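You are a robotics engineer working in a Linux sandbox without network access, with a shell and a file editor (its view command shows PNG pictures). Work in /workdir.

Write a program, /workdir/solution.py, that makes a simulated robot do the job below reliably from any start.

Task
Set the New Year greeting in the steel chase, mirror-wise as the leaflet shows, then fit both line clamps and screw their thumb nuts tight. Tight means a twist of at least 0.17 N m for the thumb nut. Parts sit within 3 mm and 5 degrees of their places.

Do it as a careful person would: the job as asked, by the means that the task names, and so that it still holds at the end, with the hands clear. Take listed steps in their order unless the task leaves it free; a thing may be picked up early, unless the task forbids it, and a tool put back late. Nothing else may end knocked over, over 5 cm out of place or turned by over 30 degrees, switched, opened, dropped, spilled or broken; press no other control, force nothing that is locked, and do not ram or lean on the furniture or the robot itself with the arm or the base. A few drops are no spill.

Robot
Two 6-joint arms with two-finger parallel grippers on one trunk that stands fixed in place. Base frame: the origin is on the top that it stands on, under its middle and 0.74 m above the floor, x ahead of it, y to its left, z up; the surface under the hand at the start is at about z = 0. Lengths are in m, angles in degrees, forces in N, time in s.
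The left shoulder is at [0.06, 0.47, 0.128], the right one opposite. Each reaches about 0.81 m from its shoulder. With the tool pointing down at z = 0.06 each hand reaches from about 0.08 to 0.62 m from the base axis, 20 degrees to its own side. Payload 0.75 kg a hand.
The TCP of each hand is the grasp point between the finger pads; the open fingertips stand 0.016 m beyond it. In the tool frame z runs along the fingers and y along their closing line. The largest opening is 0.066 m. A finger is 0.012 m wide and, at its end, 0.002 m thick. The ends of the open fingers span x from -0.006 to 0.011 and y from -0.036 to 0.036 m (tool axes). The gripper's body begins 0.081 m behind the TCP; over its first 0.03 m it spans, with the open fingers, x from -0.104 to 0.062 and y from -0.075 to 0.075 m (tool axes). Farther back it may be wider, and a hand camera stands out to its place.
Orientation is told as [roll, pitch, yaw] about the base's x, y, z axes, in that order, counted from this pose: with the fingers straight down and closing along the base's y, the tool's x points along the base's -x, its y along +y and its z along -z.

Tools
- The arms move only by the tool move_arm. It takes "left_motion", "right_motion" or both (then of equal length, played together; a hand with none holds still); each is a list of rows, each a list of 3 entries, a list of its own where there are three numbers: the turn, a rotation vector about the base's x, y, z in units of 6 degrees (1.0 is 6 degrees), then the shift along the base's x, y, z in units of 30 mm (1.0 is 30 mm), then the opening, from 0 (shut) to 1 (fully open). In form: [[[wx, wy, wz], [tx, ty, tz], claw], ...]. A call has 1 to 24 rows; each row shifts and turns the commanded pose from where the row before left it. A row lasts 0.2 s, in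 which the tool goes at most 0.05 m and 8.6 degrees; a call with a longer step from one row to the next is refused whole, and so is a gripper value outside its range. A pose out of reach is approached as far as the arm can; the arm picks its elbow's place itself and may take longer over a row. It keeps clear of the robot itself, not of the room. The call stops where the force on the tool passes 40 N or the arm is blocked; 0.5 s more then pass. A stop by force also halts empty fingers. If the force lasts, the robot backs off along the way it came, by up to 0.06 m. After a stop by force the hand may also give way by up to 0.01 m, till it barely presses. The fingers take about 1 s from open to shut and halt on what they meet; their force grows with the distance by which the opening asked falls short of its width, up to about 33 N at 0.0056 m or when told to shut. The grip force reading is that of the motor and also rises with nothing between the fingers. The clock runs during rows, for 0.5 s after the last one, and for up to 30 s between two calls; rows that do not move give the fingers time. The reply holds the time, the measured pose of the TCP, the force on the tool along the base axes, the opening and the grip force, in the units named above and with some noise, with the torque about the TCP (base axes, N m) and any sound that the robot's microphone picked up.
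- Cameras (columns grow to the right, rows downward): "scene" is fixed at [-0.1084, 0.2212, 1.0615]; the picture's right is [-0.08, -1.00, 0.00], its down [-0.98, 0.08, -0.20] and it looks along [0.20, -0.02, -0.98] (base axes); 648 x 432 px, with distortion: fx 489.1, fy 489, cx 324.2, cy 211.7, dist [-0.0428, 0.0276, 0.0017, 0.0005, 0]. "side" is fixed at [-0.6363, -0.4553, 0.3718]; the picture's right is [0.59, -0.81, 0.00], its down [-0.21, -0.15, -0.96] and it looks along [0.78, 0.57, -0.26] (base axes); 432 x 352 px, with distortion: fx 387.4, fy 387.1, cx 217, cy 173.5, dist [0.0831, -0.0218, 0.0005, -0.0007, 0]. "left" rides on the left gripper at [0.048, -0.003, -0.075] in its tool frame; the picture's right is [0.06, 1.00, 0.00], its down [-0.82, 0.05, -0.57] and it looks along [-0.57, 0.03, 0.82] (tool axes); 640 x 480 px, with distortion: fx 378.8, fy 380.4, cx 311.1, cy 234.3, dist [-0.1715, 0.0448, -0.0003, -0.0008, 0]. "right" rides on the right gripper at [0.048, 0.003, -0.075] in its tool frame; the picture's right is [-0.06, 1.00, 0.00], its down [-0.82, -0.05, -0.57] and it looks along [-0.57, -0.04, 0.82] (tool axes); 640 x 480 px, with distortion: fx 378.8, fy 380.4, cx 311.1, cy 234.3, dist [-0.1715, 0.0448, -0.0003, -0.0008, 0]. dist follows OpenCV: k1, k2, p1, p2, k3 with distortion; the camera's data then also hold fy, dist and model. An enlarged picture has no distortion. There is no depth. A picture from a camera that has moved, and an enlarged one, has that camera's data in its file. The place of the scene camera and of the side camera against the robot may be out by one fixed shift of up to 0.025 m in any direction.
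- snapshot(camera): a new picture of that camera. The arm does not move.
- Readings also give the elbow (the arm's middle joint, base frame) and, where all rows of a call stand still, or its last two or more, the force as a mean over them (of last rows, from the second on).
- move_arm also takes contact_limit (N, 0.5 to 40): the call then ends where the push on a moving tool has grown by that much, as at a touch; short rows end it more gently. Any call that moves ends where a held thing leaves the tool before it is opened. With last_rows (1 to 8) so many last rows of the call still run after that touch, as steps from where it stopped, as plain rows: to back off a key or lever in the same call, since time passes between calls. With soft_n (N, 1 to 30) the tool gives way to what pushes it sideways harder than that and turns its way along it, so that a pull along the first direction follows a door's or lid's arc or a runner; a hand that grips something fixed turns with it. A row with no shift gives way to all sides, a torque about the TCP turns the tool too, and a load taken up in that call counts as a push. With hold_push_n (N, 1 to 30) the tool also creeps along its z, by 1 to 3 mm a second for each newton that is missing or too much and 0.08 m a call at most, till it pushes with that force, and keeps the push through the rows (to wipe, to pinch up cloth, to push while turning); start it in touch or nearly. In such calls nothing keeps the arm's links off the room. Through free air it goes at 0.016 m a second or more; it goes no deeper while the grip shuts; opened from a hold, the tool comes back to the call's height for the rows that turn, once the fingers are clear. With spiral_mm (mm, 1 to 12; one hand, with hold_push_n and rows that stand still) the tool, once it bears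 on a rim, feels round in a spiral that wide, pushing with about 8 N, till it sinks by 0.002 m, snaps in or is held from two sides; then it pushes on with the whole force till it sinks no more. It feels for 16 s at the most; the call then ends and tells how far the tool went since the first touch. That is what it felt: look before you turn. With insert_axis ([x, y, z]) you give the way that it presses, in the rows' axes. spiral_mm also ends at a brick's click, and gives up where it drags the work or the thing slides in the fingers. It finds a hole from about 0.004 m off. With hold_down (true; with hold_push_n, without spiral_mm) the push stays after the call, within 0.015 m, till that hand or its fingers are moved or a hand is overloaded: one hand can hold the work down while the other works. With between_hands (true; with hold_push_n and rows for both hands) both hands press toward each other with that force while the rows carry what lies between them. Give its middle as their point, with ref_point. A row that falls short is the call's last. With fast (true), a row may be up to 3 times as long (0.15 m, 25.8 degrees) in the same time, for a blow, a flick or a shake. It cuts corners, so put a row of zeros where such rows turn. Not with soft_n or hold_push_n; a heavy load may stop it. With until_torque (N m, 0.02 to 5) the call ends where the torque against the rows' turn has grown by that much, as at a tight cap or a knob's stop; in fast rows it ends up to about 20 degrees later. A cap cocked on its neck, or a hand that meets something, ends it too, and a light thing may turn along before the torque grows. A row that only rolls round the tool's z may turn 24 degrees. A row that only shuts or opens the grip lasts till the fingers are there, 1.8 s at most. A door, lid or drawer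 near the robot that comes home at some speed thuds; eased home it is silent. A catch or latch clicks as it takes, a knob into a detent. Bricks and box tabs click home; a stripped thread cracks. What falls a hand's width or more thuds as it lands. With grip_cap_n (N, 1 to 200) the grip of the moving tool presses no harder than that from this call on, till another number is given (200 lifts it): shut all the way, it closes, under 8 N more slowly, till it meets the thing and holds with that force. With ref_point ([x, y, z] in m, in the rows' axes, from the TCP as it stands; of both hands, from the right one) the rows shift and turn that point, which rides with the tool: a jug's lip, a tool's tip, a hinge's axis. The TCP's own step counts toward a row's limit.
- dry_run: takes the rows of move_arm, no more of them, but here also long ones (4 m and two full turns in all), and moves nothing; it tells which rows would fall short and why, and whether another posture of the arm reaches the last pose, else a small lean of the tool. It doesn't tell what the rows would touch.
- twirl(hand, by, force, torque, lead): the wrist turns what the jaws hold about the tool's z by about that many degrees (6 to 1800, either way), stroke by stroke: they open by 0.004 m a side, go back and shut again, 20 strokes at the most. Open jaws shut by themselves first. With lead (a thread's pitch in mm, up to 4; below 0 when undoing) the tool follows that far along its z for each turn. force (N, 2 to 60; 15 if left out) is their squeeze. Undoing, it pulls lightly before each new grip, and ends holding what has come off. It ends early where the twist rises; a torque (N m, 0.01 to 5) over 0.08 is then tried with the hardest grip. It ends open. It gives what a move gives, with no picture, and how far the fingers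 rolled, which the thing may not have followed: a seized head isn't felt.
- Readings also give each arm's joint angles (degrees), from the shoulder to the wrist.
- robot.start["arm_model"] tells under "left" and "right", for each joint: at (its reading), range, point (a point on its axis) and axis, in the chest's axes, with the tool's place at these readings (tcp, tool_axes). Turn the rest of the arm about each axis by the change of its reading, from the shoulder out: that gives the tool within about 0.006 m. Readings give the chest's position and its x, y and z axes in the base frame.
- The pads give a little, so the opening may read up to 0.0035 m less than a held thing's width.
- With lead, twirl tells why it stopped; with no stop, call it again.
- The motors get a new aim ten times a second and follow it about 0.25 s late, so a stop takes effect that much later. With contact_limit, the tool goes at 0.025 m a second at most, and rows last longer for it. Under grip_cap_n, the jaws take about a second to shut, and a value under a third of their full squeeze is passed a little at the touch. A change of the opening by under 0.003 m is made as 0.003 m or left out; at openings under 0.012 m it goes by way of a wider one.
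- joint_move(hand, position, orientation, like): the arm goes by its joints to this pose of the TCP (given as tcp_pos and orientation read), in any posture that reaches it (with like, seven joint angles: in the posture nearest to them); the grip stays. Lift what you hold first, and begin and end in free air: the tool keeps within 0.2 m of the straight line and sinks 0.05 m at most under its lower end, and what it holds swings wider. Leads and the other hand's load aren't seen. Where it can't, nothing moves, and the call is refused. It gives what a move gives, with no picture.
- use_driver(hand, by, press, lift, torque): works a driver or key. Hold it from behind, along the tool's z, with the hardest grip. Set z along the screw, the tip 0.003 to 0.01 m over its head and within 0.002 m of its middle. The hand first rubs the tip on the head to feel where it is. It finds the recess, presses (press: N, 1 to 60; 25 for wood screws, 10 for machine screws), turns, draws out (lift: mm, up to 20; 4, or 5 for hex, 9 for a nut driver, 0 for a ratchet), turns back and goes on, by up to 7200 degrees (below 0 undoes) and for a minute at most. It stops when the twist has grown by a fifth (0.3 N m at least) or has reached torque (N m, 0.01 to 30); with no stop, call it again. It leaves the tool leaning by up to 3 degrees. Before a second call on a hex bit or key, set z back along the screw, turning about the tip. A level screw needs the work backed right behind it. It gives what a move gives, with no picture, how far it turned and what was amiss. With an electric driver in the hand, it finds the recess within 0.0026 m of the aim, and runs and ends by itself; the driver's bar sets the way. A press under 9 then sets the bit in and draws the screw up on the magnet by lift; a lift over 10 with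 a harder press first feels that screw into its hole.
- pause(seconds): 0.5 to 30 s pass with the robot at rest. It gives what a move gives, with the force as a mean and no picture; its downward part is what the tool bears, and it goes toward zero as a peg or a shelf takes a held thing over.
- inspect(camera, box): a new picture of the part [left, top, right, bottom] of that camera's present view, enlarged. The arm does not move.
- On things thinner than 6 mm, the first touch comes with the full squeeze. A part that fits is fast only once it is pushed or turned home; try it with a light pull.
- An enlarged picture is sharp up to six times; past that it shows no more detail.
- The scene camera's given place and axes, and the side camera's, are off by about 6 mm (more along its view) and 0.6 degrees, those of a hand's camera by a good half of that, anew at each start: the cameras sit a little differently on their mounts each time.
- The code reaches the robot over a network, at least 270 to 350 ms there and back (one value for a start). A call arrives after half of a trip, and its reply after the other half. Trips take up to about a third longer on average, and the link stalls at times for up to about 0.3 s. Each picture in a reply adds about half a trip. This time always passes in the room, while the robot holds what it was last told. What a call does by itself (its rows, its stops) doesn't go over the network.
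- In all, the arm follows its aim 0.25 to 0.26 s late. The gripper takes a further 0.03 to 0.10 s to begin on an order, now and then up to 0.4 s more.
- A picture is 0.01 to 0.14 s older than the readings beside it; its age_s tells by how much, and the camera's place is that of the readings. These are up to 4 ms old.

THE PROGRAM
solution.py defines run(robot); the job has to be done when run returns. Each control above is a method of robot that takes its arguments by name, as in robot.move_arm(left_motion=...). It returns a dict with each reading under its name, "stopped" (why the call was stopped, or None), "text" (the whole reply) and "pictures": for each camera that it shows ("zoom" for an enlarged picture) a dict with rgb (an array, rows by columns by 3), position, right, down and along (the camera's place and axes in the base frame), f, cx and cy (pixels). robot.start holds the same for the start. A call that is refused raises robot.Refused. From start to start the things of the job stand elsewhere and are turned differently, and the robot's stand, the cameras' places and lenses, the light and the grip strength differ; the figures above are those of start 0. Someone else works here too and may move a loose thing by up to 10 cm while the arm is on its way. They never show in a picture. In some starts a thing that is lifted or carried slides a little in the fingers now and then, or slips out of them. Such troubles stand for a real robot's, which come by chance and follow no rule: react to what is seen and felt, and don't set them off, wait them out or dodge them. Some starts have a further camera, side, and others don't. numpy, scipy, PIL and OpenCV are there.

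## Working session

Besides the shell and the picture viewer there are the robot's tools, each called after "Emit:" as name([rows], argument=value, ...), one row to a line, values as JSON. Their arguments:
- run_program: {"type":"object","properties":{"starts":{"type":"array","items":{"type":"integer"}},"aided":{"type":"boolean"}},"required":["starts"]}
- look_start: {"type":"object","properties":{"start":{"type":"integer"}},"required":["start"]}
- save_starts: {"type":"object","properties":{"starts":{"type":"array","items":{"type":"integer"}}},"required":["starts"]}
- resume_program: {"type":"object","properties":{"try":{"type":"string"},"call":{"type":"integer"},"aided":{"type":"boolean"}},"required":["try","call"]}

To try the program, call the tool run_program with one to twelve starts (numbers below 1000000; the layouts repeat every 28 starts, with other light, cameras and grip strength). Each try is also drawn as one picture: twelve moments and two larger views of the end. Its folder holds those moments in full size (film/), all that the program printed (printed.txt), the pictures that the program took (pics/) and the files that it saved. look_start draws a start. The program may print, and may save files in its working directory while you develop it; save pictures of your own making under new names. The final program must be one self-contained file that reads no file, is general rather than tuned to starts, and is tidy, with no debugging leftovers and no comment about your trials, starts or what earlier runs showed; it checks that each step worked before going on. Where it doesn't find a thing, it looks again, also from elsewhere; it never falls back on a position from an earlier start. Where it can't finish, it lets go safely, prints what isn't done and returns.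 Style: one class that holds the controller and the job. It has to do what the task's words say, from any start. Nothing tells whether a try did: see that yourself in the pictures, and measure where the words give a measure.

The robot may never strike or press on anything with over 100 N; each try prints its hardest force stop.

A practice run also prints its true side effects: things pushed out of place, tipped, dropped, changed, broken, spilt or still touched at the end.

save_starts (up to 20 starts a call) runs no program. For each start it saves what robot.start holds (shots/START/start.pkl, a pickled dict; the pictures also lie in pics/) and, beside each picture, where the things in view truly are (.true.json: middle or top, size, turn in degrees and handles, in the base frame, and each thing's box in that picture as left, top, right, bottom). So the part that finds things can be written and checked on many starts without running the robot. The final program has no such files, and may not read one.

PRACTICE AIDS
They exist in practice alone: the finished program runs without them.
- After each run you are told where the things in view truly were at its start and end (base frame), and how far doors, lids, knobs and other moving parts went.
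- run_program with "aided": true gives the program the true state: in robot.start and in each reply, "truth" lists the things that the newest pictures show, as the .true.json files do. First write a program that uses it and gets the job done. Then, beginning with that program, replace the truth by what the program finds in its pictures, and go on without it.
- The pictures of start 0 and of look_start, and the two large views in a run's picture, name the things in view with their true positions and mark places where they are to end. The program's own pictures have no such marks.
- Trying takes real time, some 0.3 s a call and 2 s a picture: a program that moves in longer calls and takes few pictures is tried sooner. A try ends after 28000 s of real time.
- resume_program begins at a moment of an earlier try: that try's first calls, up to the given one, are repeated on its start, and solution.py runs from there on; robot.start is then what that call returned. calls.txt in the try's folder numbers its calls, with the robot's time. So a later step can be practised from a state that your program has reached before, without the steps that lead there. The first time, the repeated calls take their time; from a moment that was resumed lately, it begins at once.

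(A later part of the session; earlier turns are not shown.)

```bash
cd /workdir && cat src/b_core.py
```

```text
class Typesetter:
    """The controller and the job."""

    class Setback(Exception):
        """A step did not work out; it may be tried again after a new look."""

    def __init__(self, robot):
        self.robot = robot
        self.shapes = {kind: shape_of(kind) for kind in SIZES}
        self.covariance = np.zeros((0, 0))
        self.unknowns = []
        self.things = []
        self.chase = self.new_thing("chase", np.eye(4), spread(1, 1))
        self.steps = job_steps()
        self.done = 0
        self.felt = np.zeros(len(TABLE), bool)
        self.area = np.zeros((0, 2))
        self.vacated, self.last_seen = [], []
        self.arms = [self.new_arm("left", 1), self.new_arm("right", -1)]
        self.take_readings(robot.start)
        for arm in self.arms:
            arm.aim = arm.goal = arm.reading
            arm.mount = invert(arm.reading) @ self.as_picture(robot.start["pictures"][arm.name]).place

    # ------------------------------------------------------------------ estimation

    def unknown(self, value, sigma):
        """Add six numbers to the filter: joint offsets, or the error of a pose."""
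        count = len(self.covariance)
        self.covariance = block_diag(self.covariance, np.diag(sigma ** 2))
        self.unknowns.append(Record(value=value, rows=slice(count, count + 6)))
        return self.unknowns[-1]

    def fade(self, unknown, keep, sigma):
        """Keep that share of what is known about an unknown and let the rest lapse to `sigma`."""
        self.covariance[unknown.rows] *= keep
        self.covariance[:, unknown.rows] *= keep
        self.covariance[unknown.rows, unknown.rows] += (1 - keep ** 2) * np.diag(sigma ** 2)

    def loosen(self, thing, sigma):
        """Allow for a thing's having shifted by about `sigma`."""
        self.covariance[thing.pose.rows, thing.pose.rows] += np.diag(sigma ** 2)

    def restart(self, thing, pose, sigma, carrier=None):
        """A thing is now at `pose`: in the base frame, or in that of the arm or the chase that carries it."""
        thing.pose.value, thing.carrier = pose, carrier
        self.fade(thing.pose, 0, sigma)

    def new_thing(self, kind, pose, sigma):
        thing = Record(kind=kind, size=np.array(SIZES[kind]), pose=self.unknown(pose, sigma), carrier=None,
                       misses=0, on_felt=False)
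        self.things.append(thing)
        return thing

    def new_arm(self, name, side):
        model = self.robot.start["arm_model"][name]
        chest = np.array(self.robot.start["chest position"])
        axes = np.array(model["axis"])[JOINTS]
        points = (np.array(model["point"])[JOINTS] + chest) * 1000
        along, right = np.array([-.574, .0345 * side, .818]), np.array([.06 * side, .9982, 0])
        seat = frame([right, np.cross(along, right), along], (48, -2.4 * side, -75))
        return Record(name=name, side=side, shoulder=points[1], points=points,
                      axes=axes / np.linalg.norm(axes, axis=1, keepdims=True),
                      zero=np.radians(model["at"])[JOINTS],
                      home=frame(model["tool_axes"], (np.array(model["tcp"]) + chest) * 1000),
                      offsets=self.unknown(np.zeros(6), np.radians([.9, .5, .5, 2.5, 2.0, 2.5])),
                      seat=self.unknown(seat, spread(4, .25)),
                      play=self.unknown(np.eye(4), spread(.5, .15)),
                      reading=None, lag=np.zeros(6), claw=FULL_OPENING, parked=False, calibrated=False)

    @staticmethod
    def kinematics(arm, joints):
        """The tool's pose, and the twist of each joint in the base frame."""
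        pose, twists = np.eye(4), []
        for axis, point, angle in zip(arm.axes, arm.points, joints - arm.zero):
            direction = pose[:3, :3] @ axis
            twists.append(np.r_[np.cross(apply(pose, point), direction), direction])
            pose = pose @ shift(*point) @ step_pose(np.r_[0, 0, 0, axis * angle]) @ shift(*-point)
        return pose @ arm.home, np.array(twists).T

    def joints_for(self, arm, pose):
        azimuth = bearing(pose[:3, 3] - arm.shoulder)
        roll = wrap(bearing(-pose[:3, 0]) - azimuth)
        joints = np.radians([-arm.side * azimuth, 20, 90, 0, 70, arm.side * roll])
        scale = spread(1, 1 / DEGREE * WRIST)
        for _ in range(12):
            reached, twists = self.kinematics(arm, joints)
            slope = scale[:, None] * (adjoint(shift(*-reached[:3, 3])) @ twists)
            error = scale * difference(pose, reached)
            joints = joints + np.clip(np.linalg.solve(slope.T @ slope + 200 * np.eye(6), slope.T @ error), -.4, .4)
            if np.abs(error).max() < .5:
                break
        return joints

    def bend(self, arm, joints, by):
        """What turning the joints a little farther does to the tool's pose."""
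        return self.kinematics(arm, joints + by)[0] @ invert(self.kinematics(arm, joints)[0])

    def tool(self, arm):
        """Where the tool truly is, as far as is known."""
        return self.bend(arm, arm.joints, arm.offsets.value) @ arm.reading @ arm.play.value

    def where(self, thing):
        if thing.carrier is None:
            return thing.pose.value
        return (self.where(self.chase) if thing.carrier is self.chase else self.tool(thing.carrier)) @ thing.pose.value

    def held(self, arm):
        return next((thing for thing in self.things if thing.carrier is arm), None)

    def loose(self):
        return [thing for thing in self.things if thing.carrier is None and thing is not self.chase]

    def in_chase(self, thing):
        return invert(self.where(self.chase)) @ self.where(thing)

    def take_readings(self, reply):
        for arm in self.arms:
            reading = shift(*np.array(reply[arm.name + "_tcp_pos"]) * 1000)
            reading[:3, :3] = Rotation.from_euler("xyz", reply[arm.name + "_orientation"], True).as_matrix()
            reading = reading @ DOWN
            if arm.reading is not None:
                moved = np.linalg.norm(difference(reading, arm.reading) * spread(1, 100 / DEGREE))
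                keep = np.exp(-moved / 150)
                arm.play.value = step_pose(keep * pose_step(arm.play.value))
                self.fade(arm.play, keep, spread(.5, .15))
            arm.reading = reading
            arm.joints = np.radians(reply[arm.name + "_joint angles"])[JOINTS]
            arm.opening = reply[arm.name + "_opening"] * 1000

    def expect(self, arm, thing):
        """A thing's pose before the hand's camera, and its slope by the unknowns. None is the tool."""
        slope = np.zeros((6, len(self.covariance)))
        in_tool = np.eye(4)
        if thing:
            slope[:, thing.pose.rows] = np.eye(6)
            in_tool = thing.pose.value
        if thing and thing.carrier is self.chase:
            slope[:, self.chase.pose.rows] = adjoint(invert(thing.pose.value))
        if thing and thing.carrier is not arm:
            in_tool = invert(self.tool(arm)) @ self.where(thing)
            slope[:, arm.play.rows] = -adjoint(invert(in_tool))
            twists = self.kinematics(arm, arm.joints + arm.offsets.value)[1]
            slope[:, arm.offsets.rows] = -adjoint(invert(self.where(thing))) @ twists
        seen = invert(arm.seat.value) @ in_tool
        slope[:, arm.seat.rows] = -adjoint(invert(seen))
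        return seen, slope

    def learn(self, slope, prior, fit):
        """Take in a fit that moved an expected pose, which was uncertain by `prior`."""
        gain = self.covariance @ slope.T @ np.linalg.inv(prior)
        self.covariance -= gain @ (prior - fit.covariance) @ gain.T
        self.covariance = (self.covariance + self.covariance.T) / 2
        change = gain @ fit.step
        for unknown in self.unknowns:
            part = change[unknown.rows]
            unknown.value = unknown.value + part if unknown.value.ndim == 1 else unknown.value @ step_pose(part)

    # ------------------------------------------------------------------ seeing

    @staticmethod
    def as_picture(data, arm=None):
        image = cv2.GaussianBlur(data["rgb"].astype(np.float32), (0, 0), .7)
        return Record(image=image, clear=np.ones(image.shape[:2], np.float32), arm=arm,
                      focal=np.array([data["f"], data.get("fy", data["f"])]),
                      centre=np.array([data["cx"], data["cy"]]), dist=data.get("dist", (0,) * 5),
                      place=frame([data["right"], data["down"], data["along"]], np.array(data["position"]) * 1000))

    def look(self, arm):
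        picture = self.as_picture(self.robot.snapshot(camera=arm.name)["pictures"][arm.name], arm)
        arm.reading = picture.place @ invert(arm.mount)
        return picture

    def camera(self, picture):
        return self.tool(picture.arm) @ picture.arm.seat.value if picture.arm else picture.place

    def unhidden(self, picture, thing=None):
        """The part of a picture that neither the fingers nor things in front of `thing` cover."""
        mask, arm = picture.clear.copy(), picture.arm
        if arm:
            for side in (-1, 1):
                finger = (np.array(FINGER_COVER) + (0, arm.opening / 2, 0)) * (1, side, 1)
                cover(mask, project(picture, apply(invert(arm.seat.value), finger)))
        if thing:
            view, level = invert(self.camera(picture)), self.where(thing)[2, 3] + thing.size[2]
            for other in self.things:
                pose = self.where(other)
                if other is not self.chase and pose[2, 3] + other.size[2] > level + 2.5:
                    corners = apply(pose, box_corners(other.size + (1.5, 1.5, .5)))
                    corners[:, 2] = np.maximum(corners[:, 2], level)
                    corners = apply(view, corners)
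                    if corners[:, 2].min() > 20:
                        cover(mask, cv2.convexHull(project(picture, corners).astype(np.float32))[:, 0])
        return cv2.erode(mask, np.ones((3, 3)))

    @staticmethod
    def overhead(picture, mask, plane, half, cell):
        """A plane (given before the camera) as seen from straight above, and where it is seen."""
        steps = np.arange(-half, half + 1) * cell
        points = apply(plane, np.dstack([*np.meshgrid(steps, steps), np.zeros((len(steps),) * 2)]))
        pixels = project(picture, points)
        blur = .4 * cell * picture.focal[0] / np.linalg.norm(plane[:3, 3])
        image = cv2.GaussianBlur(picture.image, (0, 0), max(blur, .3))
        return sample(image, pixels), sample(mask, pixels, 0) * (points[..., 2] > 20)

    def search(self, picture, mask, seen, kind, reach, angles, cell):
        """Score a kind of thing at all shifts up to `reach` from `seen`; gives best scores and angles."""
        shape = self.shapes[kind]
        core = int(np.hypot(*shape.size[:2]) / 2 / cell) + 2
        image, clear = self.overhead(picture, mask, seen @ shift(z=shape.size[2]), int(reach / cell) + core, cell)
        image = cv2.GaussianBlur(image, (0, 0), .7)
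        slopes = (np.gradient(image, axis=1) + 1j * np.gradient(image, axis=0)) * clear[..., None]
        floor = 1.5 + .03 * image.mean(2)
        fields = []
        for colour in np.unique(shape.colours, axis=0):
            if colour.any():
                field = slopes @ colour / np.hypot(np.abs(slopes @ colour), floor)
            else:
                field = (slopes ** 2).sum(2) / ((np.abs(slopes) ** 2).sum(2) + floor ** 2)
            fields.append((np.dstack([field.real, field.imag]).astype(np.float32),
                           (shape.colours == colour).all(1), 1 if colour.any() else 2))
        scores = []
        for angle in angles:
            twist = np.exp(1j * angle * DEGREE)
            spots = (shape.points @ (1, 1j, 0)) * twist / cell + core * (1 + 1j)
            normals = (shape.tangents @ (1, 1j, 0)) * twist * 1j
            score = 0
            for field, chosen, power in fields:
                kernel = np.zeros((2 * core + 1,) * 2, complex)
                cells = np.round(spots.imag[chosen]).astype(int), np.round(spots.real[chosen]).astype(int)
                np.add.at(kernel, cells, normals[chosen] ** power * shape.weights[chosen])
                score = score + cv2.matchTemplate(field, np.dstack([kernel.real, kernel.imag]).astype(np.float32),
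                                                  cv2.TM_CCORR)
            scores.append(score / shape.weights.sum())
        return np.max(scores, 0), np.asarray(angles)[np.argmax(scores, 0)]

    @staticmethod
    def peaks(scores, angles, cell, count, apart=8.0):
        """The best places of a search, each as its score and its pose from where the search began."""
        scores, found = scores.copy(), []
        for _ in range(count):
            row, column = np.unravel_index(scores.argmax(), scores.shape)
            x, y = (np.array([column, row]) - len(scores) // 2) * cell
            found.append((scores[row, column], shift(x, y) @ turn("z", angles[row, column])))
            cv2.circle(scores, (int(column), int(row)), int(apart / cell), -1, -1)
        return found

    @staticmethod
    def edges(picture, mask, shape, seen, span):
        """For each sample of an outline, the nearest edge in the picture that has the right colours."""
        points = apply(seen, shape.points)
        pixels = project(picture, points)
        tangents = project(picture, apply(seen, shape.points + .1 * shape.tangents)) - pixels
        tangents /= np.linalg.norm(tangents, axis=1, keepdims=True) + 1e-12
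        normals = tangents[:, ::-1] * (1, -1)
        across, along = np.arange(-span - 1.5, span + 1.6, .5), np.linspace(-2.4, 2.4, 5)
        profiles = sample(picture.image, pixels[:, None, None] + across[:, None, None] * normals[:, None, None]
                          + along[:, None] * tangents[:, None, None]).mean(2)
        steps, across = profiles[:, 4:] - profiles[:, :-4], across[3:-3]
        rises = np.where(shape.colours.any(1)[:, None], np.einsum("nsc,nc->ns", steps, shape.colours),
                         np.linalg.norm(steps, axis=2))
        before, rise, after = rises[:, :-2], rises[:, 1:-1], rises[:, 2:]
        merit = np.where((rise >= before) & (rise >= after), rise * np.exp(-.5 * (across / span) ** 2), 0)
        best = np.arange(len(points)), merit.argmax(1)
        offsets = across[best[1]] + .25 * (before - after)[best] / np.minimum((before - 2 * rise + after)[best], -1e-6)
        eye = invert(seen)[:3, 3] - shape.points
        facing = np.cross(shape.tangents, eye)[:, 2] / np.linalg.norm(eye, axis=1)
        shown = (sample(mask, pixels[None], 0)[0] > .99) & (points[:, 2] > 20)
        return Record(normals=normals, pixels=pixels + offsets[:, None] * normals, shown=shown,
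                      weights=np.where(facing < -.08, shape.near, shape.weights) * shown,
                      found=np.clip(merit[best] / 8 - .4, 0, 1), contrast=np.tanh(steps[:, 1:-1][best].mean(1) / 40))

    def fit(self, picture, mask, shape, seen, expected, covariance, spans):
        """Draw an outline onto the picture's edges, starting at `seen` and held by what is expected.

        Glare makes bright things look larger, by `bloom` pixels all round; that is fitted too.
        """
        stiffness, bloom = block_diag(np.linalg.inv(covariance), 1 / .3 ** 2), 0.0
        for span in spans:
            edges = self.edges(picture, mask, shape, seen, span)
            for _ in range(3):
                errors, *nudged = [((project(picture, apply(seen, shape.points + nudge)) - edges.pixels)
                                    * edges.normals).sum(1) for nudge in np.r_[np.zeros((1, 3)), .01 * np.eye(3)]]
                slope = (np.array(nudged) - errors).T / .01
                slope = np.c_[slope, np.cross(shape.points, slope), -edges.contrast]
                errors -= bloom * edges.contrast
                trust = edges.weights * edges.found / (1 + (errors / max(.25 * span, .5)) ** 2) ** 1.5 / .7 ** 2
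                curvature = slope.T @ (slope * trust[:, None]) + stiffness
                pull = slope.T @ (trust * errors) + stiffness @ np.r_[pose_step(invert(expected) @ seen), bloom]
                change = -np.linalg.solve(curvature, pull)
                seen, bloom = seen @ step_pose(change[:6]), bloom + change[6]
        step = pose_step(invert(expected) @ seen)
        return Record(seen=seen, step=step, covariance=np.linalg.inv(curvature)[:6, :6], bloom=bloom,
                      surprise=np.sqrt(step @ stiffness[:6, :6] @ step),
                      share=edges.weights @ (edges.found * (np.abs(errors) < 1.2)) / max(edges.weights.sum(), 1e-6),
                      shown=np.average(edges.shown, weights=shape.weights))

    def likeness(self, picture, mask, kind, seen):
        """How much the top inside a fitted outline looks like that kind of piece, up to 1."""
        width, depth, top = SIZES[kind]
        image, clear = self.overhead(picture, mask, seen @ shift(z=top), 24, .5)
        grid = np.dstack(np.meshgrid(*[np.arange(-24, 25) * .5] * 2))
        if kind in GLYPHS:
            # The face is bright and the shoulder below it dark; the walls between them are left out.
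            eye = invert(seen)[:3, 3] - (0, 0, top - RELIEF)
            drop = RELIEF * eye[:2] / eye[2]
            face, *walls = [glyph_picture(kind, part * drop, 24, .5) for part in (0, .5, 1)]
            shoulder = (np.abs(grid - drop) < (width / 2 - .9, depth / 2 - .9)).all(2)
            inside = (face > .7) | shoulder & (np.max(walls, 0) < face + .2)
        elif kind == "nut":
            inside = np.abs(np.linalg.norm(grid, axis=2) - 7.5) < 3
        else:
            inside = (np.abs(grid) < (width / 2 - 1, depth / 2 - 1)).all(2)
        inside &= clear > .99
        if inside.sum() < 80:
            return 0.0
        colours = image[inside] + 12
        if kind in GLYPHS:
            return np.nan_to_num(np.corrcoef(np.log(colours[:, :2].sum(1)), face[inside])[0, 1])
        red, green, blue = colours.T
        if kind == "clamp":
            return np.mean((blue > 1.12 * red) & (blue > .98 * green))
        return np.mean(~is_felt(colours) & (colours.min(1) > .75 * colours.max(1)))

    def track(self, picture, thing, reach=0.0, angles=(0,), least=.6):
        """Measure a thing, if need be after a search round where it is expected; tells if it is there."""
        expected, slope = self.expect(picture.arm, thing)
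        mask, seen, spans = self.unhidden(picture, thing), expected, (5, 3, 2, 2)
        if reach:
            cell = 2.0 if thing is self.chase else .7
            seen = expected @ self.peaks(*self.search(picture, mask, expected, thing.kind, reach, angles, cell),
                                         cell, 1)[0][1]
            spans = (12, 8) + spans if thing is self.chase else spans
        # An outline that is a little too large or small passes for a nearer or farther thing.
        ray = np.r_[invert(expected)[:3, 3] - (0, 0, thing.size[2]), 0, 0, 0] * .3 / thing.size[:2].min()
        prior = slope @ self.covariance @ slope.T + np.outer(ray, ray) + np.diag(spread(.1, .05) ** 2)
        fit = self.fit(picture, mask, self.shapes[thing.kind], seen, expected, prior, spans)
        good = fit.share >= least and fit.shown > (.04 if thing is self.chase and reach < 10 else .15) and fit.surprise < 8
        if good and thing is not self.chase:
            good = self.likeness(picture, mask, thing.kind, fit.seen) > .6
        if good:
            self.learn(slope, prior, fit)
        return good

    def track_fingers(self, picture):
        """Measure how the camera sits on its hand by the fingertips in its picture."""
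        expected, slope = self.expect(picture.arm, None)
        prior, shape = slope @ self.covariance @ slope.T, finger_shape(picture.arm.opening)
        fits = [self.fit(picture, picture.clear, shape, shift(x, y) @ expected, expected, prior,
                         (18, 12, 8, 5, 3, 2)) for x in (-2, 2) for y in (-4, 0, 4)]
        fit = max(fits, key=lambda fit: fit.share)
        if fit.share > .8:
            self.learn(slope, prior, fit)
        return fit.share > .8

    def standing(self, picture, mask, kind, seen):
        """The upright pose of a fitted piece, on the felt, on the table or on the chase."""
        camera, top = self.camera(picture), SIZES[kind][2]
        pose, body = camera @ seen, np.ones(mask.shape, np.float32)
        cover(body, cv2.convexHull(project(picture, apply(seen, box_corners(SIZES[kind]))).astype(np.float32))[:, 0])
        ring = (cv2.erode(body, np.ones((5, 5))) > cv2.erode(body, np.ones((21, 21)))) & (mask > 0)
        levels = [0.0]
        if is_felt(picture.image[ring]).sum() > .3 * ring.sum():
            levels = [FELT]
        elif (np.abs((invert(self.where(self.chase)) @ pose)[:2, 3]) < self.chase.size[:2] / 2).all():
            levels = [SLOT_FLOOR, CHASE_TOP]
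        level = min(levels, key=lambda level: abs(level - pose[2, 3]))
        ray = apply(pose, (0, 0, top)) - camera[:3, 3]
        foot = camera[:3, 3] + ray * (level + top - camera[2, 3]) / ray[2] - (0, 0, top)
        return shift(*foot) @ turn("z", bearing(pose[:3, 0]))

    def spot(self, picture, centre, reach):
        """The pieces that a picture shows within reach of a point of the table."""
        mask, origin = self.unhidden(picture), invert(self.camera(picture)) @ shift(*centre[:2], FELT)
        prior, finds = np.diag(spread((2, 2, 3), (1, 1, 6)) ** 2), []
        for kind in PIECES:
            scores = self.search(picture, mask, origin, kind, reach, range(0, REPEATS.get(kind, 360), 10), 1.0)
            for score, place in self.peaks(*scores, 1.0, 8):
                if score < .5:
                    break
                fit = self.fit(picture, mask, self.shapes[kind], origin @ place, origin @ place, prior, (4, 3, 2, 2))
                likeness = self.likeness(picture, mask, kind, fit.seen)
                if fit.shown > .85 and fit.share > (.85 if kind == "space" else .7) and likeness > .75:
                    pose = self.standing(picture, mask, kind, fit.seen)
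                    finds.append(Record(kind=kind, merit=score * likeness ** 2 - .3 * (kind == "space"),
                                        pose=pose, on_felt=np.isclose(pose[2, 3], FELT)))
        kept = []
        for find in sorted(finds, key=lambda find: -find.merit):
            if (distances(find.pose[:3, 3], [other.pose[:2, 3] for other in kept]) > 10
                    and find.merit > (.75 if find.kind == "nut" else .25)):
                kept.append(find)
        return kept

    # ------------------------------------------------------------------ moving

    def command_for(self, arm, goal, ways=np.zeros(6)):
        """What has to be commanded for the tool to come to `goal`, with each joint turning its way, 1 or -1."""
        reach = (distances(apply(goal, (0, 0, -WRIST)), arm.shoulder[:2]) - 400) / 150
        lead = arm.lag + (SAG + ways[:, None] * FRICTION) @ (1, reach) * DEGREE
        return self.bend(arm, self.joints_for(arm, goal), lead - arm.offsets.value) @ goal @ invert(arm.play.value)

    def joint_steps(self, arm, start, end):
        return self.joints_for(arm, end) - self.joints_for(arm, start)

    @staticmethod
    def path(arm, start, end, pace):
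        """Poses on the straight way from `start` to `end`, clear of the shoulder and within the wrist's range."""
        ends = np.array([start[:3, 3], end[:3, 3]]) - arm.shoulder
        azimuths, headings = bearing(ends.T), [bearing(-pose[:3, 0]) for pose in (start, end)]
        swing = np.diff(azimuths + wrap(headings - azimuths))[0]
        first, last = turn("z", -headings[0]) @ start, turn("z", -headings[1]) @ end
        lean, least = difference(last, first)[3:], np.hypot(*ends.T[:2]).min()
        count = max(np.linalg.norm(ends[1] - ends[0]) / pace, (abs(swing) + np.linalg.norm(lean) / DEGREE) / 8.3)
        poses = []
        for part in np.linspace(0, 1, int(count) + 2):
            out = ends[0] + part * (ends[1] - ends[0])
            out[:2] *= max(least / np.hypot(*out[:2]), 1)
            poses.append(turn("z", headings[0] + part * swing) @ step_pose(np.r_[0, 0, 0, part * lean]) @ first)
            poses[-1][:3, 3] = arm.shoulder + out
        return poses

    @staticmethod
    def row(arm, step):
        return [(step[3:] / DEGREE / 6).tolist(), (step[:3] / 30).tolist(), arm.claw / FULL_OPENING]

    def play(self, arm, poses, **options):
        """Command poses, one a row; tells by the reply whether the stop that `options` ask for came."""
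        rows = [self.row(arm, difference(after, before)) for before, after in zip([arm.aim] + poses, poses)]
        arm.aim, arm.parked = poses[-1], False
        for first in range(0, len(rows), 24):
            reply = self.robot.move_arm(**{arm.name + "_motion": rows[first:first + 24]}, **options)
            self.take_readings(reply)
            if reply["stopped"]:
                arm.aim, arm.goal = arm.reading, self.tool(arm)
                break
        if self.held(arm) and arm.opening < 6:
            raise self.Setback(f"the {self.held(arm).kind} slipped out")
        if reply["stopped"] and not (options and re.search("torque|sank", reply["stopped"])):
            raise self.Setback(reply["stopped"])
        return reply

    def move(self, arm, *goals, pace=15.0, rest=0):
        """Go through true tool poses, `pace` millimetres a row, and stand still for `rest` rows."""
        poses, start = [arm.aim], self.tool(arm)
        for goal in goals:
            ways = np.clip(self.joint_steps(arm, start, goal) / (.15 * DEGREE), -1, 1)
            leg = self.path(arm, self.command_for(arm, arm.goal, ways), self.command_for(arm, goal, ways), pace)
            poses += self.path(arm, poses[-1], leg[1], 45)[1:] + leg[2:]
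            arm.goal = start = goal
        return self.play(arm, poses[1:] + poses[-1:] * rest)

    def descend(self, arm, goal, heights):
        """Come down to `goal` through free air in stages, learning at each how far the joints still lag."""
        for height in heights:
            self.move(arm, shift(z=height) @ goal, pace=10)
            if np.linalg.norm((arm.goal - self.tool(arm))[:3, 3]) > 20:
                self.start_afresh(arm)
                raise self.Setback(f"the {arm.name} arm fell short")
            arm.lag = np.clip(arm.lag + .6 * self.joint_steps(arm, self.tool(arm), arm.goal), -.03, .03)

    def jump(self, arm, goal):
        """Go by the joints, which also tells for certain what the arm's command is."""
        aim = self.command_for(arm, goal)
        angles = Rotation.from_matrix((aim @ DOWN)[:3, :3]).as_euler("xyz", True)
        like = np.insert(np.degrees(self.joints_for(arm, aim)), 2, 0)
        self.take_readings(self.robot.joint_move(hand=arm.name, position=(aim[:3, 3] / 1000).tolist(),
                                                 orientation=angles.tolist(), like=like.tolist()))
        arm.aim, arm.goal = aim, goal

    def grip(self, arm, opening):
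        arm.claw = opening
        self.play(arm, [arm.aim])

    def rise(self, arm, height=CARRY):
        if arm.goal[2, 3] < height - 1:
            self.move(arm, shift(z=height - arm.goal[2, 3]) @ arm.goal)

    def start_afresh(self, arm):
        """Go up into free air and there set the command, which has become uncertain."""
        self.rise(arm)
        self.jump(arm, arm.goal)

    def park(self, arm):
        if not arm.parked:
            self.rise(arm, 130)
            self.move(arm, shift(270, 440 * arm.side, 200) @ DOWN, pace=36)
            self.jump(arm, arm.goal)
            arm.parked = True

    def make_room(self, arm):
        self.park(self.arms[arm is self.arms[0]])

    def travel(self, arm, goal):
        """Go to `goal`, or above it, at a height that clears everything on the table."""
        self.make_room(arm)
        self.rise(arm)
        self.move(arm, shift(z=max(CARRY - goal[2, 3], 0)) @ goal, pace=28 if self.held(arm) else 36)

    def strain(self, arm, goal):
        """How awkward it is for an arm to come down to a pose; infinite beyond the joints' ranges."""
        wrist = apply(goal, (0, 0, -WRIST)) + (0, 0, max(CARRY - goal[2, 3], 0)) - arm.shoulder
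        roll = abs(wrap(bearing(-goal[:3, 0]) - bearing(goal[:3, 3] - arm.shoulder)))
        if np.linalg.norm(wrist) > 592 or roll > 166:
            return np.inf
        return (max(np.linalg.norm(wrist) - 530, 0) / 20 + max(210 - np.hypot(*wrist[:2]), 0) / 40
                + max(roll - 90, 0) / 60)

    def reaches(self, arm, *goals):
        """Ask the robot whether the arm gets down to these poses without meeting itself."""
        if max(self.strain(arm, goal) for goal in goals) == np.inf:
            return False
        self.make_room(arm)
        rows, start = [], arm.aim
        for goal in goals:
            for end in (self.command_for(arm, shift(z=height) @ goal) for height in (30, -4)):
                poses = self.path(arm, start, end, 1000)
                rows.append(self.row(arm, sum(map(difference, poses[1:], poses))))
                start = end
        short = re.search(r"short: row ([\d, ]+)", self.robot.dry_run(**{arm.name + "_motion": rows})["text"])
        return not short or all(int(row) % 2 for row in re.findall(r"\d+", short[1]))
```

```bash
cd /workdir && cat src/c_job.py src/d_run.py
```

```text
    # ------------------------------------------------------------------ finding the things

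    def outside(self, point):
        """How far a point lies outside the area of the trays and the chase, beyond which tall things may stand."""
        if len(self.area) < 3:
            return np.inf
        return max(-cv2.pointPolygonTest(cv2.convexHull(np.float32(self.area)), tuple(point[:2]), True), 0)

    def view(self, arm, point, height=105.0, twist=0.0):
        """Take a picture with a point of the table well before the hand's camera."""
        heading = bearing(point[:2] - arm.shoulder[:2]) + twist
        goals = [shift(*point[:2], height) @ turn("z", heading + swing) @ shift(-back) @ DOWN
                 for swing in (0, 60, -60, 120, -120) for back in (45, 10, 110)]
        for goal in goals:
            if self.outside(goal[:3, 3]) < 25 and self.reaches(arm, goal):
                arm.claw = arm.claw if self.held(arm) else FULL_OPENING
                self.travel(arm, goal)
                self.move(arm, goal, rest=1)
                return self.look(arm)
        raise self.Setback("a part of the table is out of sight")

    def nearest_arm(self, point):
        return min(self.arms, key=lambda arm: distances(point, arm.shoulder[:2]))

    def note_felt(self, picture):
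        """Mark the points of the table where a picture shows the felt of a tray."""
        points = apply(invert(self.camera(picture)), np.c_[TABLE, np.full(len(TABLE), FELT)])
        pixels = project(picture, points)[None]
        shown = (sample(self.unhidden(picture), pixels, 0)[0] > .99) & (points[:, 2] > 20)
        felt = np.float32(shown & is_felt(sample(cv2.blur(picture.image, (5, 5)), pixels)[0]))
        self.felt |= cv2.blur(felt.reshape(GRID.shape[1:]), (3, 3)).ravel() > .5
        self.area = np.unique(np.r_[self.area, TABLE[self.felt]], axis=0)

    def overviews(self):
        """Wide pictures of the table: the fixed camera's first, then the hands' from the side and from above."""
        for arm in self.arms:
            self.park(arm)
        yield self.as_picture(self.robot.snapshot(camera="scene")["pictures"]["scene"])
        for arm in self.arms:
            self.move(arm, shift(250, 400 * arm.side, 220) @ turn("z", -90 * arm.side) @ DOWN, rest=1)
            yield self.look(arm)
            self.park(arm)
        for arm in self.arms if len(self.area) else ():
            yield self.view(arm, self.area.mean(0), 180)

    def find_chase(self, arm=None):
        """Look for the chase all over the table, and make sure of it from close by."""
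        for picture in self.overviews():
            self.note_felt(picture)
            origin = shift(250)
            scores = self.search(picture, self.unhidden(picture), invert(self.camera(picture)) @ origin, "chase",
                                 300, range(0, 360, 5), 2.5)
            for score, place in self.peaks(*scores, 2.5, 3, 60):
                middle = (origin @ place)[:3, 3]
                if score - self.outside(middle) / 300 > .33:
                    self.restart(self.chase, origin @ place, spread((25, 25, .2), (.05, .05, 6)))
                    if self.close_in(arm or self.nearest_arm(middle)):
                        return
        raise self.Setback("the chase is not to be found")

    def close_in(self, arm):
        """Measure the chase from three sides, and with it the errors of an arm and its camera."""
        seen = 0
        for height, twist, reach in ((130, 0, 60), (80, 35, 8), (70, -30, 8)):
            try:
                picture = self.view(arm, self.where(self.chase)[:3, 3], height, twist)
            except self.Setback:
                return False
            if not seen and not self.held(arm):
                self.track_fingers(picture)
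            if not self.track(picture, self.chase, reach, range(-15, 16, 3) if reach > 10 else (-2, 0, 2)):
                break
            self.note_felt(picture)
            self.area = np.r_[self.area, apply(self.where(self.chase), box_corners(self.chase.size))[:4, :2]]
            seen += 1
        arm.calibrated = seen > 1
        return arm.calibrated

    def sight_chase(self, picture):
        """Measure the chase, which a touch or another hand may have shifted."""
        before = self.where(self.chase)
        self.loosen(self.chase, spread((.7, .7, .02), (.005, .005, .3)))
        if not self.track(picture, self.chase, 8, (-3, 0, 3)):
            self.loosen(self.chase, spread((30, 30, .02), (.005, .005, 10)))
            if not self.track(picture, self.chase, 130, range(-45, 46, 3), .7):
                self.rise(picture.arm)
                if not self.close_in(picture.arm):
                    self.find_chase(picture.arm)
                raise self.Setback("the chase was lost from sight")
        if np.linalg.norm(difference(self.where(self.chase), before) / spread(8, 4)) > 1:
            raise self.Setback("the chase has moved")

    def adopt(self, find, thing=None):
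        """Take a find for the present pose of a thing, or for a new thing."""
        sigma = spread((4, 4, .3 if find.on_felt else 2), (.2, .2, 4))
        if thing is None:
            thing = self.new_thing(find.kind, find.pose, sigma)
        else:
            repeat = REPEATS.get(find.kind, 360)
            turned = wrap(bearing(self.where(thing)[:3, 0]) - bearing(find.pose[:3, 0]))
            self.restart(thing, find.pose @ turn("z", repeat * round(turned / repeat)), sigma)
        thing.merit, thing.on_felt = find.merit, find.on_felt
        return thing

    def take_stock(self, picture, centre, reach, anywhere=True):
        """Note the pieces that a picture shows round a point: in the trays, or a missing one anywhere."""
        for find in self.spot(picture, centre, reach):
            there = [thing for thing in self.things if thing is not self.chase
                     and distances(self.where(thing)[:3, 3], find.pose[:2, 3]) < 11]
            if not there:
                if find.on_felt or anywhere and find.kind in self.missing():
                    self.adopt(find)
            elif there[0].carrier is None and there[0].merit < find.merit:
                if there[0].kind != find.kind:
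                    self.forget(there.pop(0))
                self.adopt(find, *there[:1])

    def forget(self, thing):
        self.things = [other for other in self.things if other is not thing]
        for step in self.steps:
            step.thing = None if step.thing is thing else step.thing

    def lose(self, thing):
        self.last_seen = [self.where(thing)[:2, 3]]
        self.forget(thing)

    def missing(self):
        """The kinds of piece of which fewer are known than the job needs."""
        needed, known = [step.kind for step in self.steps], [thing.kind for thing in self.things]
        return sorted({kind for kind in needed if known.count(kind) < needed.count(kind)})

    def survey(self):
        """Look over the table until no piece is missing: where one was lost, the trays, then round them."""
        unseen = np.ones(len(TABLE), bool)
        centre = (self.last_seen + [self.tool(max(self.arms, key=lambda arm: not arm.parked))[:2, 3]])[0]
        while self.missing():
            gaps = distances(TABLE, TABLE[self.felt])
            if self.last_seen:
                gaps = np.minimum(gaps + 30, distances(TABLE, self.last_seen) - 110)
            gaps = np.minimum(gaps, distances(TABLE, self.where(self.chase)[:2, 3]) / 2 + 30)
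            rings = np.where(unseen, np.ceil(np.maximum(gaps - 10, 0) / 50), np.inf)
            if rings.min() > 2:
                raise self.Setback("not to be found: " + ", ".join(self.missing()))
            first = np.argmin(rings * 2000 + distances(TABLE, centre))
            centre = TABLE[(rings == rings[first]) & (distances(TABLE, TABLE[first]) < 85)].mean(0)
            try:
                picture = self.view(self.nearest_arm(centre), centre)
            except self.Setback:
                unseen &= distances(TABLE, [centre, TABLE[first]]) > 40
                continue
            self.take_stock(picture, centre, 90, bool(self.last_seen) or rings.min() > 0)
            self.note_felt(picture)
            points = apply(invert(self.camera(picture)), np.c_[TABLE, np.full(len(TABLE), 25)])
            clear = sample(cv2.erode(self.unhidden(picture), np.ones((61, 61)), borderValue=0),
                           project(picture, points)[None], 0)[0]
            unseen &= (clear < .99) | (distances(TABLE, centre) > 80)
            unseen[first] = False
        self.last_seen = []

    def orient_symmetric(self):
        """Take pieces that look the same both ways to stand the way round that their neighbours do."""
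        others = [thing for thing in self.loose() if thing.kind in GLYPHS and thing.kind not in REPEATS]
        for thing in self.loose():
            if thing.on_felt and REPEATS.get(thing.kind) == 180:
                nearest = min(others + [self.chase],
                              key=lambda other: distances(self.where(other)[:3, 3], self.where(thing)[:2, 3]))
                if self.where(thing)[:3, 0] @ self.where(nearest)[:3, 0] < 0:
                    thing.pose.value = thing.pose.value @ turn("z", 180)

    # ------------------------------------------------------------------ picking up

    @staticmethod
    def grasp(step, heading, tilt, room):
        """The tool's pose in the frame of a piece, with the fingertips `room` away from its neighbour in the line."""
        width, _, top = SIZES[step.kind]
        along = 6.0 if step.kind == "clamp" else -step.line.way * max(6 + room - width / 2, 0)
        tip = (0, 0, TIP[2]) if step.kind == "nut" else TIP
        corner = 5 * np.sin(abs(tilt) * DEGREE) * (step.kind == "clamp")
        return (shift(along, 0, top - GRIP_DEPTHS[step.kind] + corner) @ turn("z", heading) @ turn("y", -tilt)
                @ DOWN @ shift(*np.negative(tip)))

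    def crowding(self, thing, goal):
        """How far the open fingers would reach into other things when the tool is at `goal`."""
        half = thing.size[1] / 2 + 5
        fingers = apply(goal, [(x, side * (half + y), TIP[2]) for x in (-3, 4, 11) for y in (0, 4) for side in (-1, 1)])
        worst = 0.0
        for other in self.things:
            if other is not thing and self.where(other)[2, 3] + other.size[2] > fingers[:, 2].min() - 1:
                inside = other.size[:2] / 2 + 2 - np.abs(apply(invert(self.where(other)), fingers)[:, :2])
                worst = max(worst, inside.min(1).max())
        return worst

    def destination(self, arm, step, grasp):
        """A step's place in the chase; a nut goes there turned so that the arm's wrist is straight."""
        if step.kind != "nut":
            return step.place
        pose = self.where(self.chase) @ step.place
        return step.place @ turn("z", bearing(pose[:3, 3] - arm.shoulder) - bearing(-(pose @ grasp)[:3, 0]))

    def grips(self, step, things, headings):
        """All ways to take one of these things, each with what it costs."""
        tilts = [0] if step.kind == "nut" else [0, 8, -8, 16, -16, 24, -24, 32, -32]
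        for thing in things:
            for heading in range(0, 360, 30) if step.kind == "nut" else headings:
                for tilt in tilts:
                    grasp = self.grasp(step, heading, tilt, 2 if thing.on_felt else 5)
                    goal = self.where(thing) @ grasp
                    cost = abs(tilt) / 8 + (tilt < 0) * .3 + self.crowding(thing, goal) + thing.misses
                    for arm in self.arms:
                        yield Record(arm=arm, thing=thing, grasp=grasp, goal=goal,
                                     cost=cost + self.strain(arm, goal) + .2 * arm.parked)

    def best(self, options):
        """The cheapest way to take a thing that the arm can also carry out at its target."""
        for option in options:
            option.cost += self.strain(option.arm, option.target @ option.grasp)
        for option in sorted(options, key=lambda option: option.cost)[:16]:
            if option.cost < 12 and self.reaches(option.arm, option.goal, option.target @ option.grasp):
                return option
        return None

    def fetch(self, step):
        """Pick up a piece for a step; one that no grip takes to its place is first stood elsewhere."""
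        self.survey()
        self.orient_symmetric()
        things = [step.thing] if step.thing else [thing for thing in self.loose() if thing.kind == step.kind]
        options = list(self.grips(step, things, (0, 180)))
        for option in options:
            option.target = self.where(self.chase) @ self.destination(option.arm, step, option.grasp)
        option = self.best(options)
        if option:
            self.pick(option.arm, option.thing, option.grasp)
            step.thing = option.thing
            return option.arm
        heading, taken = bearing(self.where(self.chase)[:3, 0]), [self.where(thing)[:2, 3] for thing in self.loose()]
        free = [place for place in self.vacated if distances(place, taken) > 35]
        free.sort(key=lambda place: distances(place, (self.where(self.chase) @ step.place)[:2, 3]))
        option = self.best([Record(**vars(option), target=shift(*place) @ turn("z", heading))
                            for option in self.grips(step, things, (0, 90, 180, 270)) for place in free[:2]])
        if option:
            self.pick(option.arm, option.thing, option.grasp)
            self.set_down(option.arm, option.target)
        raise self.Setback(f"no grip takes the {step.kind} straight to its place")

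    def confirm(self, arm, thing):
        """Make sure from close by that a thing is what and where it is thought to be."""
        picture, before = self.look(arm), self.where(thing)
        finds = [find for find in self.spot(picture, before[:3, 3], 16) if find.kind == thing.kind]
        if finds:
            self.adopt(min(finds, key=lambda find: distances(find.pose[:3, 3], before[:2, 3])), thing)
        if not finds or not self.track(picture, thing):
            self.lose(thing)
            self.take_stock(picture, before[:3, 3], 110)
            raise self.Setback(f"the {thing.kind} is not where it was")
        if np.linalg.norm(difference(self.where(thing), before) / spread(15, 15)) > 1:
            raise self.Setback(f"the {thing.kind} has been moved")

    def arrive(self, arm, goal, slack):
        """Bring the open hand down to within `slack` of `goal`, going up again if it lands on something."""
        for _ in range(4):
            self.descend(arm, goal, [0])
            error = (invert(goal) @ self.tool(arm))[:3, 3]
            if (np.abs(error) < slack).all():
                return
            if error[2] < -3.5:
                self.move(arm, shift(z=8 - error[2]) @ goal)
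        raise self.Setback("the fingers do not get into place")

    def pick(self, arm, thing, grasp):
        width = np.abs(grasp[:2, 1]) @ thing.size[:2] if thing.kind != "nut" else thing.size[0]
        clear = GRIP_DEPTHS[thing.kind] + 5
        arm.claw = width + 11
        self.travel(arm, self.where(thing) @ grasp)
        self.descend(arm, self.where(thing) @ grasp, [30])
        self.confirm(arm, thing)
        self.descend(arm, self.where(thing) @ grasp, [clear])
        if not self.track(self.look(arm), thing):
            raise self.Setback(f"the {thing.kind} has been moved")
        thing.misses += 1
        self.arrive(arm, self.where(thing) @ grasp, (2, 2.5, 2 if thing.kind in GLYPHS else 1.3))
        self.track(self.look(arm), thing)
        self.grip(arm, 0)
        if abs(arm.opening - width) > 3:
            raise self.Setback(f"the fingers did not take the {thing.kind} squarely")
        thing.misses, thing.origin = 0, self.where(thing)
        if thing.on_felt:
            self.vacated.append(thing.origin[:3, 3])
        # The pads centre the piece between them and square it up.
        pose = invert(grasp)
        pose[:3, 3] = (invert(self.tool(arm)) @ thing.origin)[:3, 3] * (1, 0, 1) + pose[:3, 3] * (0, 1, 0)
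        self.restart(thing, pose, spread((1, .3, .8), (.6, 1.5, .5)), arm)

    def release(self, arm, pose, carrier=None):
        """Let go of what the hand holds, which then rests at `pose`."""
        thing = self.held(arm)
        thing.on_felt = abs(pose[2, 3] - FELT) < 1 and not carrier
        self.restart(thing, pose, spread((1.5, .7, .4), (.5, .5, 1)), carrier)
        self.grip(arm, arm.opening + 12)

    def set_down(self, arm, pose):
        goal = pose @ invert(self.held(arm).pose.value)
        self.travel(arm, goal)
        self.descend(arm, goal, [25, 8])
        self.move(arm, shift(z=-1) @ goal, pace=3)
        self.release(arm, pose)
        self.rise(arm)

    # ------------------------------------------------------------------ putting in place

    def holding(self, arm, place):
        """The tool's pose that brings what it holds to a place in the chase."""
        return self.where(self.chase) @ place @ invert(self.held(arm).pose.value)

    def sight_held(self, arm):
        """Measure the chase and the piece in the fingers, which may have slid."""
        picture, thing = self.look(arm), self.held(arm)
        self.loosen(thing, spread((.2, .05, .2), (.1, .4, .1)))
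        expected = self.expect(arm, thing)[0]
        scores = self.search(picture, self.unhidden(picture, thing), expected, thing.kind, 10, (-4, 0, 4), .7)
        (score, place), middle = self.peaks(*scores, .7, 1)[0], len(scores[0]) // 2
        if score < scores[0][middle - 1:middle + 2, middle - 1:middle + 2].max() + .08:
            seen = self.track(picture, thing)
        else:
            self.loosen(thing, spread((3, .2, 3), (.5, 6, .5)))
            seen = self.track(picture, thing, 10, (-4, 0, 4))
        self.sight_chase(picture)
        return seen

    def thread(self, arm, place, edge, depth):
        """Lower the held piece toward `place` till its foot is `depth` below an edge, feeling for the way in."""
        thing = self.held(arm)
        self.move(arm, self.holding(arm, shift(z=edge - 5.5 - place[2, 3]) @ place), pace=3)
        if self.in_chase(thing)[2, 3] > edge - depth:
            felt = self.play(arm, [arm.aim] * 2, hold_push_n=4, spiral_mm=3, insert_axis=[0, 0, -1])
            if not felt["stopped"]:
                arm.goal = self.tool(arm)
                self.start_afresh(arm)
            if self.in_chase(thing)[2, 3] > edge - depth:
                raise self.Setback(f"the {thing.kind} does not go in")

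    def approach(self, arm, place, clear):
        """Carry the held piece to `clear` millimetres above a place in the chase."""
        self.travel(arm, self.holding(arm, place))
        for height in (clear + 18, clear + 6):
            self.descend(arm, self.holding(arm, place), [height])
            self.sight_held(arm)
        self.descend(arm, self.holding(arm, place), [clear])

    def line_end(self, step):
        """How far the part of a line that is set before a step reaches, counted toward its closed end."""
        if not step.before:
            return SLOT_END
        return step.line.way * self.in_chase(step.before.thing)[0, 3] - step.before.thing.size[0] / 2

    def set_type(self, arm, step):
        """Lower a type into the slot behind its neighbour and slide it up to its place."""
        thing, way = step.thing, step.line.way
        short = max(way * step.place[0, 3] + thing.size[0] / 2 - self.line_end(step), 0) + 5
        entry = shift(-way * short) @ step.place
        self.approach(arm, entry, CHASE_TOP - SLOT_FLOOR + 4)
        self.thread(arm, entry, CHASE_TOP, 2.5)
        push = 0.0
        for _ in range(5):
            self.move(arm, self.holding(arm, shift(way * push) @ step.place), pace=2.5)
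            short = way * (step.place - self.in_chase(thing))[0, 3]
            if short < .5 or push >= 7:
                break
            push = min(push + short, 7)
        self.release(arm, shift(self.in_chase(thing)[0, 3], step.line.y, SLOT_FLOOR), self.chase)

    def fit_clamp(self, arm, step):
        """Thread a clamp over its stud and lower it, outer end first, so that the slot squares it up."""
        thing, slanted = step.thing, step.place @ shift(CLAMP_HOLE) @ turn("y", 3) @ shift(-CLAMP_HOLE)
        self.approach(arm, slanted, STUD_TOP - SLOT_FLOOR + 4)
        self.thread(arm, slanted, STUD_TOP, 3)
        for _ in range(3):
            self.descend(arm, self.holding(arm, slanted), [CHASE_TOP - SLOT_FLOOR + 4])
            self.move(arm, self.holding(arm, shift(z=1) @ slanted), pace=2)
            if self.in_chase(thing)[2, 3] < CHASE_TOP - 2.5:
                break
        self.move(arm, self.holding(arm, shift(z=1) @ step.place), pace=1)
        self.release(arm, step.place, self.chase)

    def start_nut(self, arm, step):
        """Put a nut on its stud and give it its first turn."""
        place = self.destination(arm, step, invert(step.thing.pose.value))
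        self.approach(arm, place, STUD_TOP - NUT_START + 4)
        self.thread(arm, place, STUD_TOP, 1.8)
        self.sight_held(arm)
        if np.linalg.norm((self.in_chase(step.thing) - place)[:3, 3]) > 2:
            raise self.Setback("the nut does not sit on its stud")
        self.restart(step.thing, shift(z=-.4) @ place, spread((.3, .3, 1), (1, 1, .1)), self.chase)
        self.roll(arm, STROKE / 2)
        self.grip(arm, arm.opening + 12)

    def check(self, arm, step):
        """See that a piece that has just been let go sits in its place; the next type will close a small gap."""
        thing = step.thing
        self.move(arm, shift(z=32) @ arm.goal)
        picture = self.look(arm)
        self.sight_chase(picture)
        if not self.track(picture, thing, 4, (-3, 0, 3)):
            self.move(arm, shift(z=20) @ arm.goal)
            if not self.track(self.look(arm), thing, 4, (-3, 0, 3)):
                self.confirm(arm, thing)
                self.restart(thing, self.in_chase(thing), spread(.5, .5), self.chase)
        follower = next((other.kind for other in self.steps if other.before is step), None)
        along = {"clamp": 1.5, None: 2.5}.get(follower, 8)
        if (np.abs(pose_step(invert(step.place) @ self.in_chase(thing))) > spread((along, 1.5, 2), 4)).any():
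            raise self.Setback(f"the {step.kind} does not sit in its place")

    # ------------------------------------------------------------------ screwing

    def roll(self, arm, degrees):
        """Turn a gripped nut down along its thread; tells whether it met resistance."""
        poses = [arm.aim @ turn("z", degrees * part) @ shift(z=PITCH * degrees * part / 360)
                 for part in np.linspace(0, 1, int(degrees / 14) + 2)[1:]]
        stopped = self.play(arm, poses, until_torque=.13)["stopped"]
        arm.goal = self.tool(arm)
        return bool(stopped)

    def take_nut(self, arm, step, heading, inset):
        """Grip a nut on its stud, `inset` farther onto the pads than the tool's axis, clear of the clamp."""
        nut = step.thing

        def goal():
            foot = self.where(nut)[:3, 3]
            tips = max(foot[2] + 2, NUT_SEAT + 3)
            return (shift(*foot[:2], tips + TIP[2]) @ turn("z", bearing(foot - arm.shoulder) + heading)
                    @ DOWN @ shift(-inset))

        arm.claw = nut.size[0] + 11
        if np.linalg.norm((self.tool(arm) - goal())[:2, 3]) > 10:
            self.travel(arm, goal())
        self.move(arm, shift(z=goal()[2, 3] + 24 - arm.goal[2, 3]) @ arm.goal)
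        self.jump(arm, shift(z=24) @ goal())
        self.descend(arm, goal(), [10])
        picture = self.look(arm)
        self.sight_chase(picture)
        self.loosen(nut, spread((.05, .05, .7), .05))
        if not self.track(picture, nut, 4):
            self.confirm(arm, nut)
            raise self.Setback("the nut is not on its stud")
        self.arrive(arm, goal(), (1.5, 2, 1.6))
        self.grip(arm, 0)
        if abs(arm.opening - nut.size[0]) > 3:
            raise self.Setback("the fingers did not take the nut squarely")

    def wring(self, arm, inset):
        """Turn on in small steps till the nut is well over tight or the pads slip; gives the greatest twist."""
        twists = []
        for _ in range(24):
            aim = arm.aim @ shift(inset) @ turn("z", 4) @ shift(-inset)
            reply = self.play(arm, [aim] * 4)
            twists.append(-np.dot(reply[arm.name + "_ft_torque"], arm.reading[:3, 2]))
            if twists[-1] > NUT_TORQUE + .15 or max(twists[:-10], default=0) > NUT_TORQUE:
                break
        arm.goal = self.tool(arm)
        return max(twists)

    def screw_nut(self, step):
        """Run a nut down stroke by stroke, then tighten it; the last twist is always a forward one."""
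        nut, seated = step.thing, False
        arm = min(self.arms, key=lambda arm: self.strain(arm, self.where(nut) @ turn(
            "z", bearing(self.where(nut)[:3, 3] - arm.shoulder) - bearing(self.where(nut)[:3, 0])) @ DOWN) + arm.parked)
        for _ in range(16):
            self.take_nut(arm, step, 50 if seated else STROKE / 2, 3.0 if seated else .5)
            low = self.in_chase(nut)[2, 3] < NUT_SEAT + 1.5
            if seated:
                tight, seated = low and self.wring(arm, 3.0) > NUT_TORQUE + .07, False
            else:
                tight, seated = False, self.roll(arm, STROKE) and low
                nut.pose.value = shift(z=0 if seated else -PITCH * STROKE / 360) @ nut.pose.value
            self.grip(arm, nut.size[0] + 11)
            if tight:
                return
        raise self.Setback("the nut does not come tight")

    # ------------------------------------------------------------------ the job

    def carry_out(self, step):
        if not (step.kind == "nut" and step.thing and step.thing.carrier is self.chase):
            arm = next((arm for arm in self.arms if self.held(arm)), None) or self.fetch(step)
            step.thing.misses += 1
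            if step.thing.misses > 3:
                self.set_down(arm, step.thing.origin)
                raise self.Setback(f"the {step.kind} needs a new grip")
            {"clamp": self.fit_clamp, "nut": self.start_nut}.get(step.kind, self.set_type)(arm, step)
        if step.kind == "nut":
            self.screw_nut(step)
        else:
            self.check(arm, step)

    def recover(self):
        """Get both hands into free air, with nothing in them but a piece that is being carried."""
        for arm in self.arms:
            thing = self.held(arm)
            if thing and arm.opening < 6:
                self.lose(thing)
            elif not thing and not arm.claw:
                self.grip(arm, arm.opening + 11)
            self.rise(arm)

    def persist(self, action, *arguments):
        """Do something, starting it anew after each setback, up to a limit."""
        setback = None
        for _ in range(10):
            try:
                if setback:
                    self.recover()
                return action(*arguments)
            except (self.Setback, self.robot.Refused) as reason:
                if setback and str(reason) == str(setback) and "to be found" in str(reason):
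                    break
                setback = reason
        raise self.Setback(str(setback))

    def prepare(self):
        self.find_chase()
        for arm in self.arms:
            if not arm.calibrated and not self.close_in(arm):
                raise self.Setback(f"the {arm.name} hand's camera does not see the chase")
        self.survey()

    def withdraw(self):
        """Put down whatever is still held and take both hands away."""
        for arm in self.arms:
            if self.held(arm):
                self.set_down(arm, self.held(arm).origin)
        for arm in sorted(self.arms, key=lambda arm: arm.parked):
            self.park(arm)

    def run(self):
        try:
            self.persist(self.prepare)
            for step in self.steps[self.done:]:
                self.persist(self.carry_out, step)
                self.done += 1
            print("The greeting is set, both clamps are fitted and both nuts are tight.")
        except self.Setback as reason:
            print(f"Stopped, because {reason}. Not done:",
                  ", ".join(f"{step.kind} of line {step.number}" for step in self.steps[self.done:]))
            self.persist(self.recover)
        self.persist(self.withdraw)


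def run(robot):
    Typesetter(robot).run()
```

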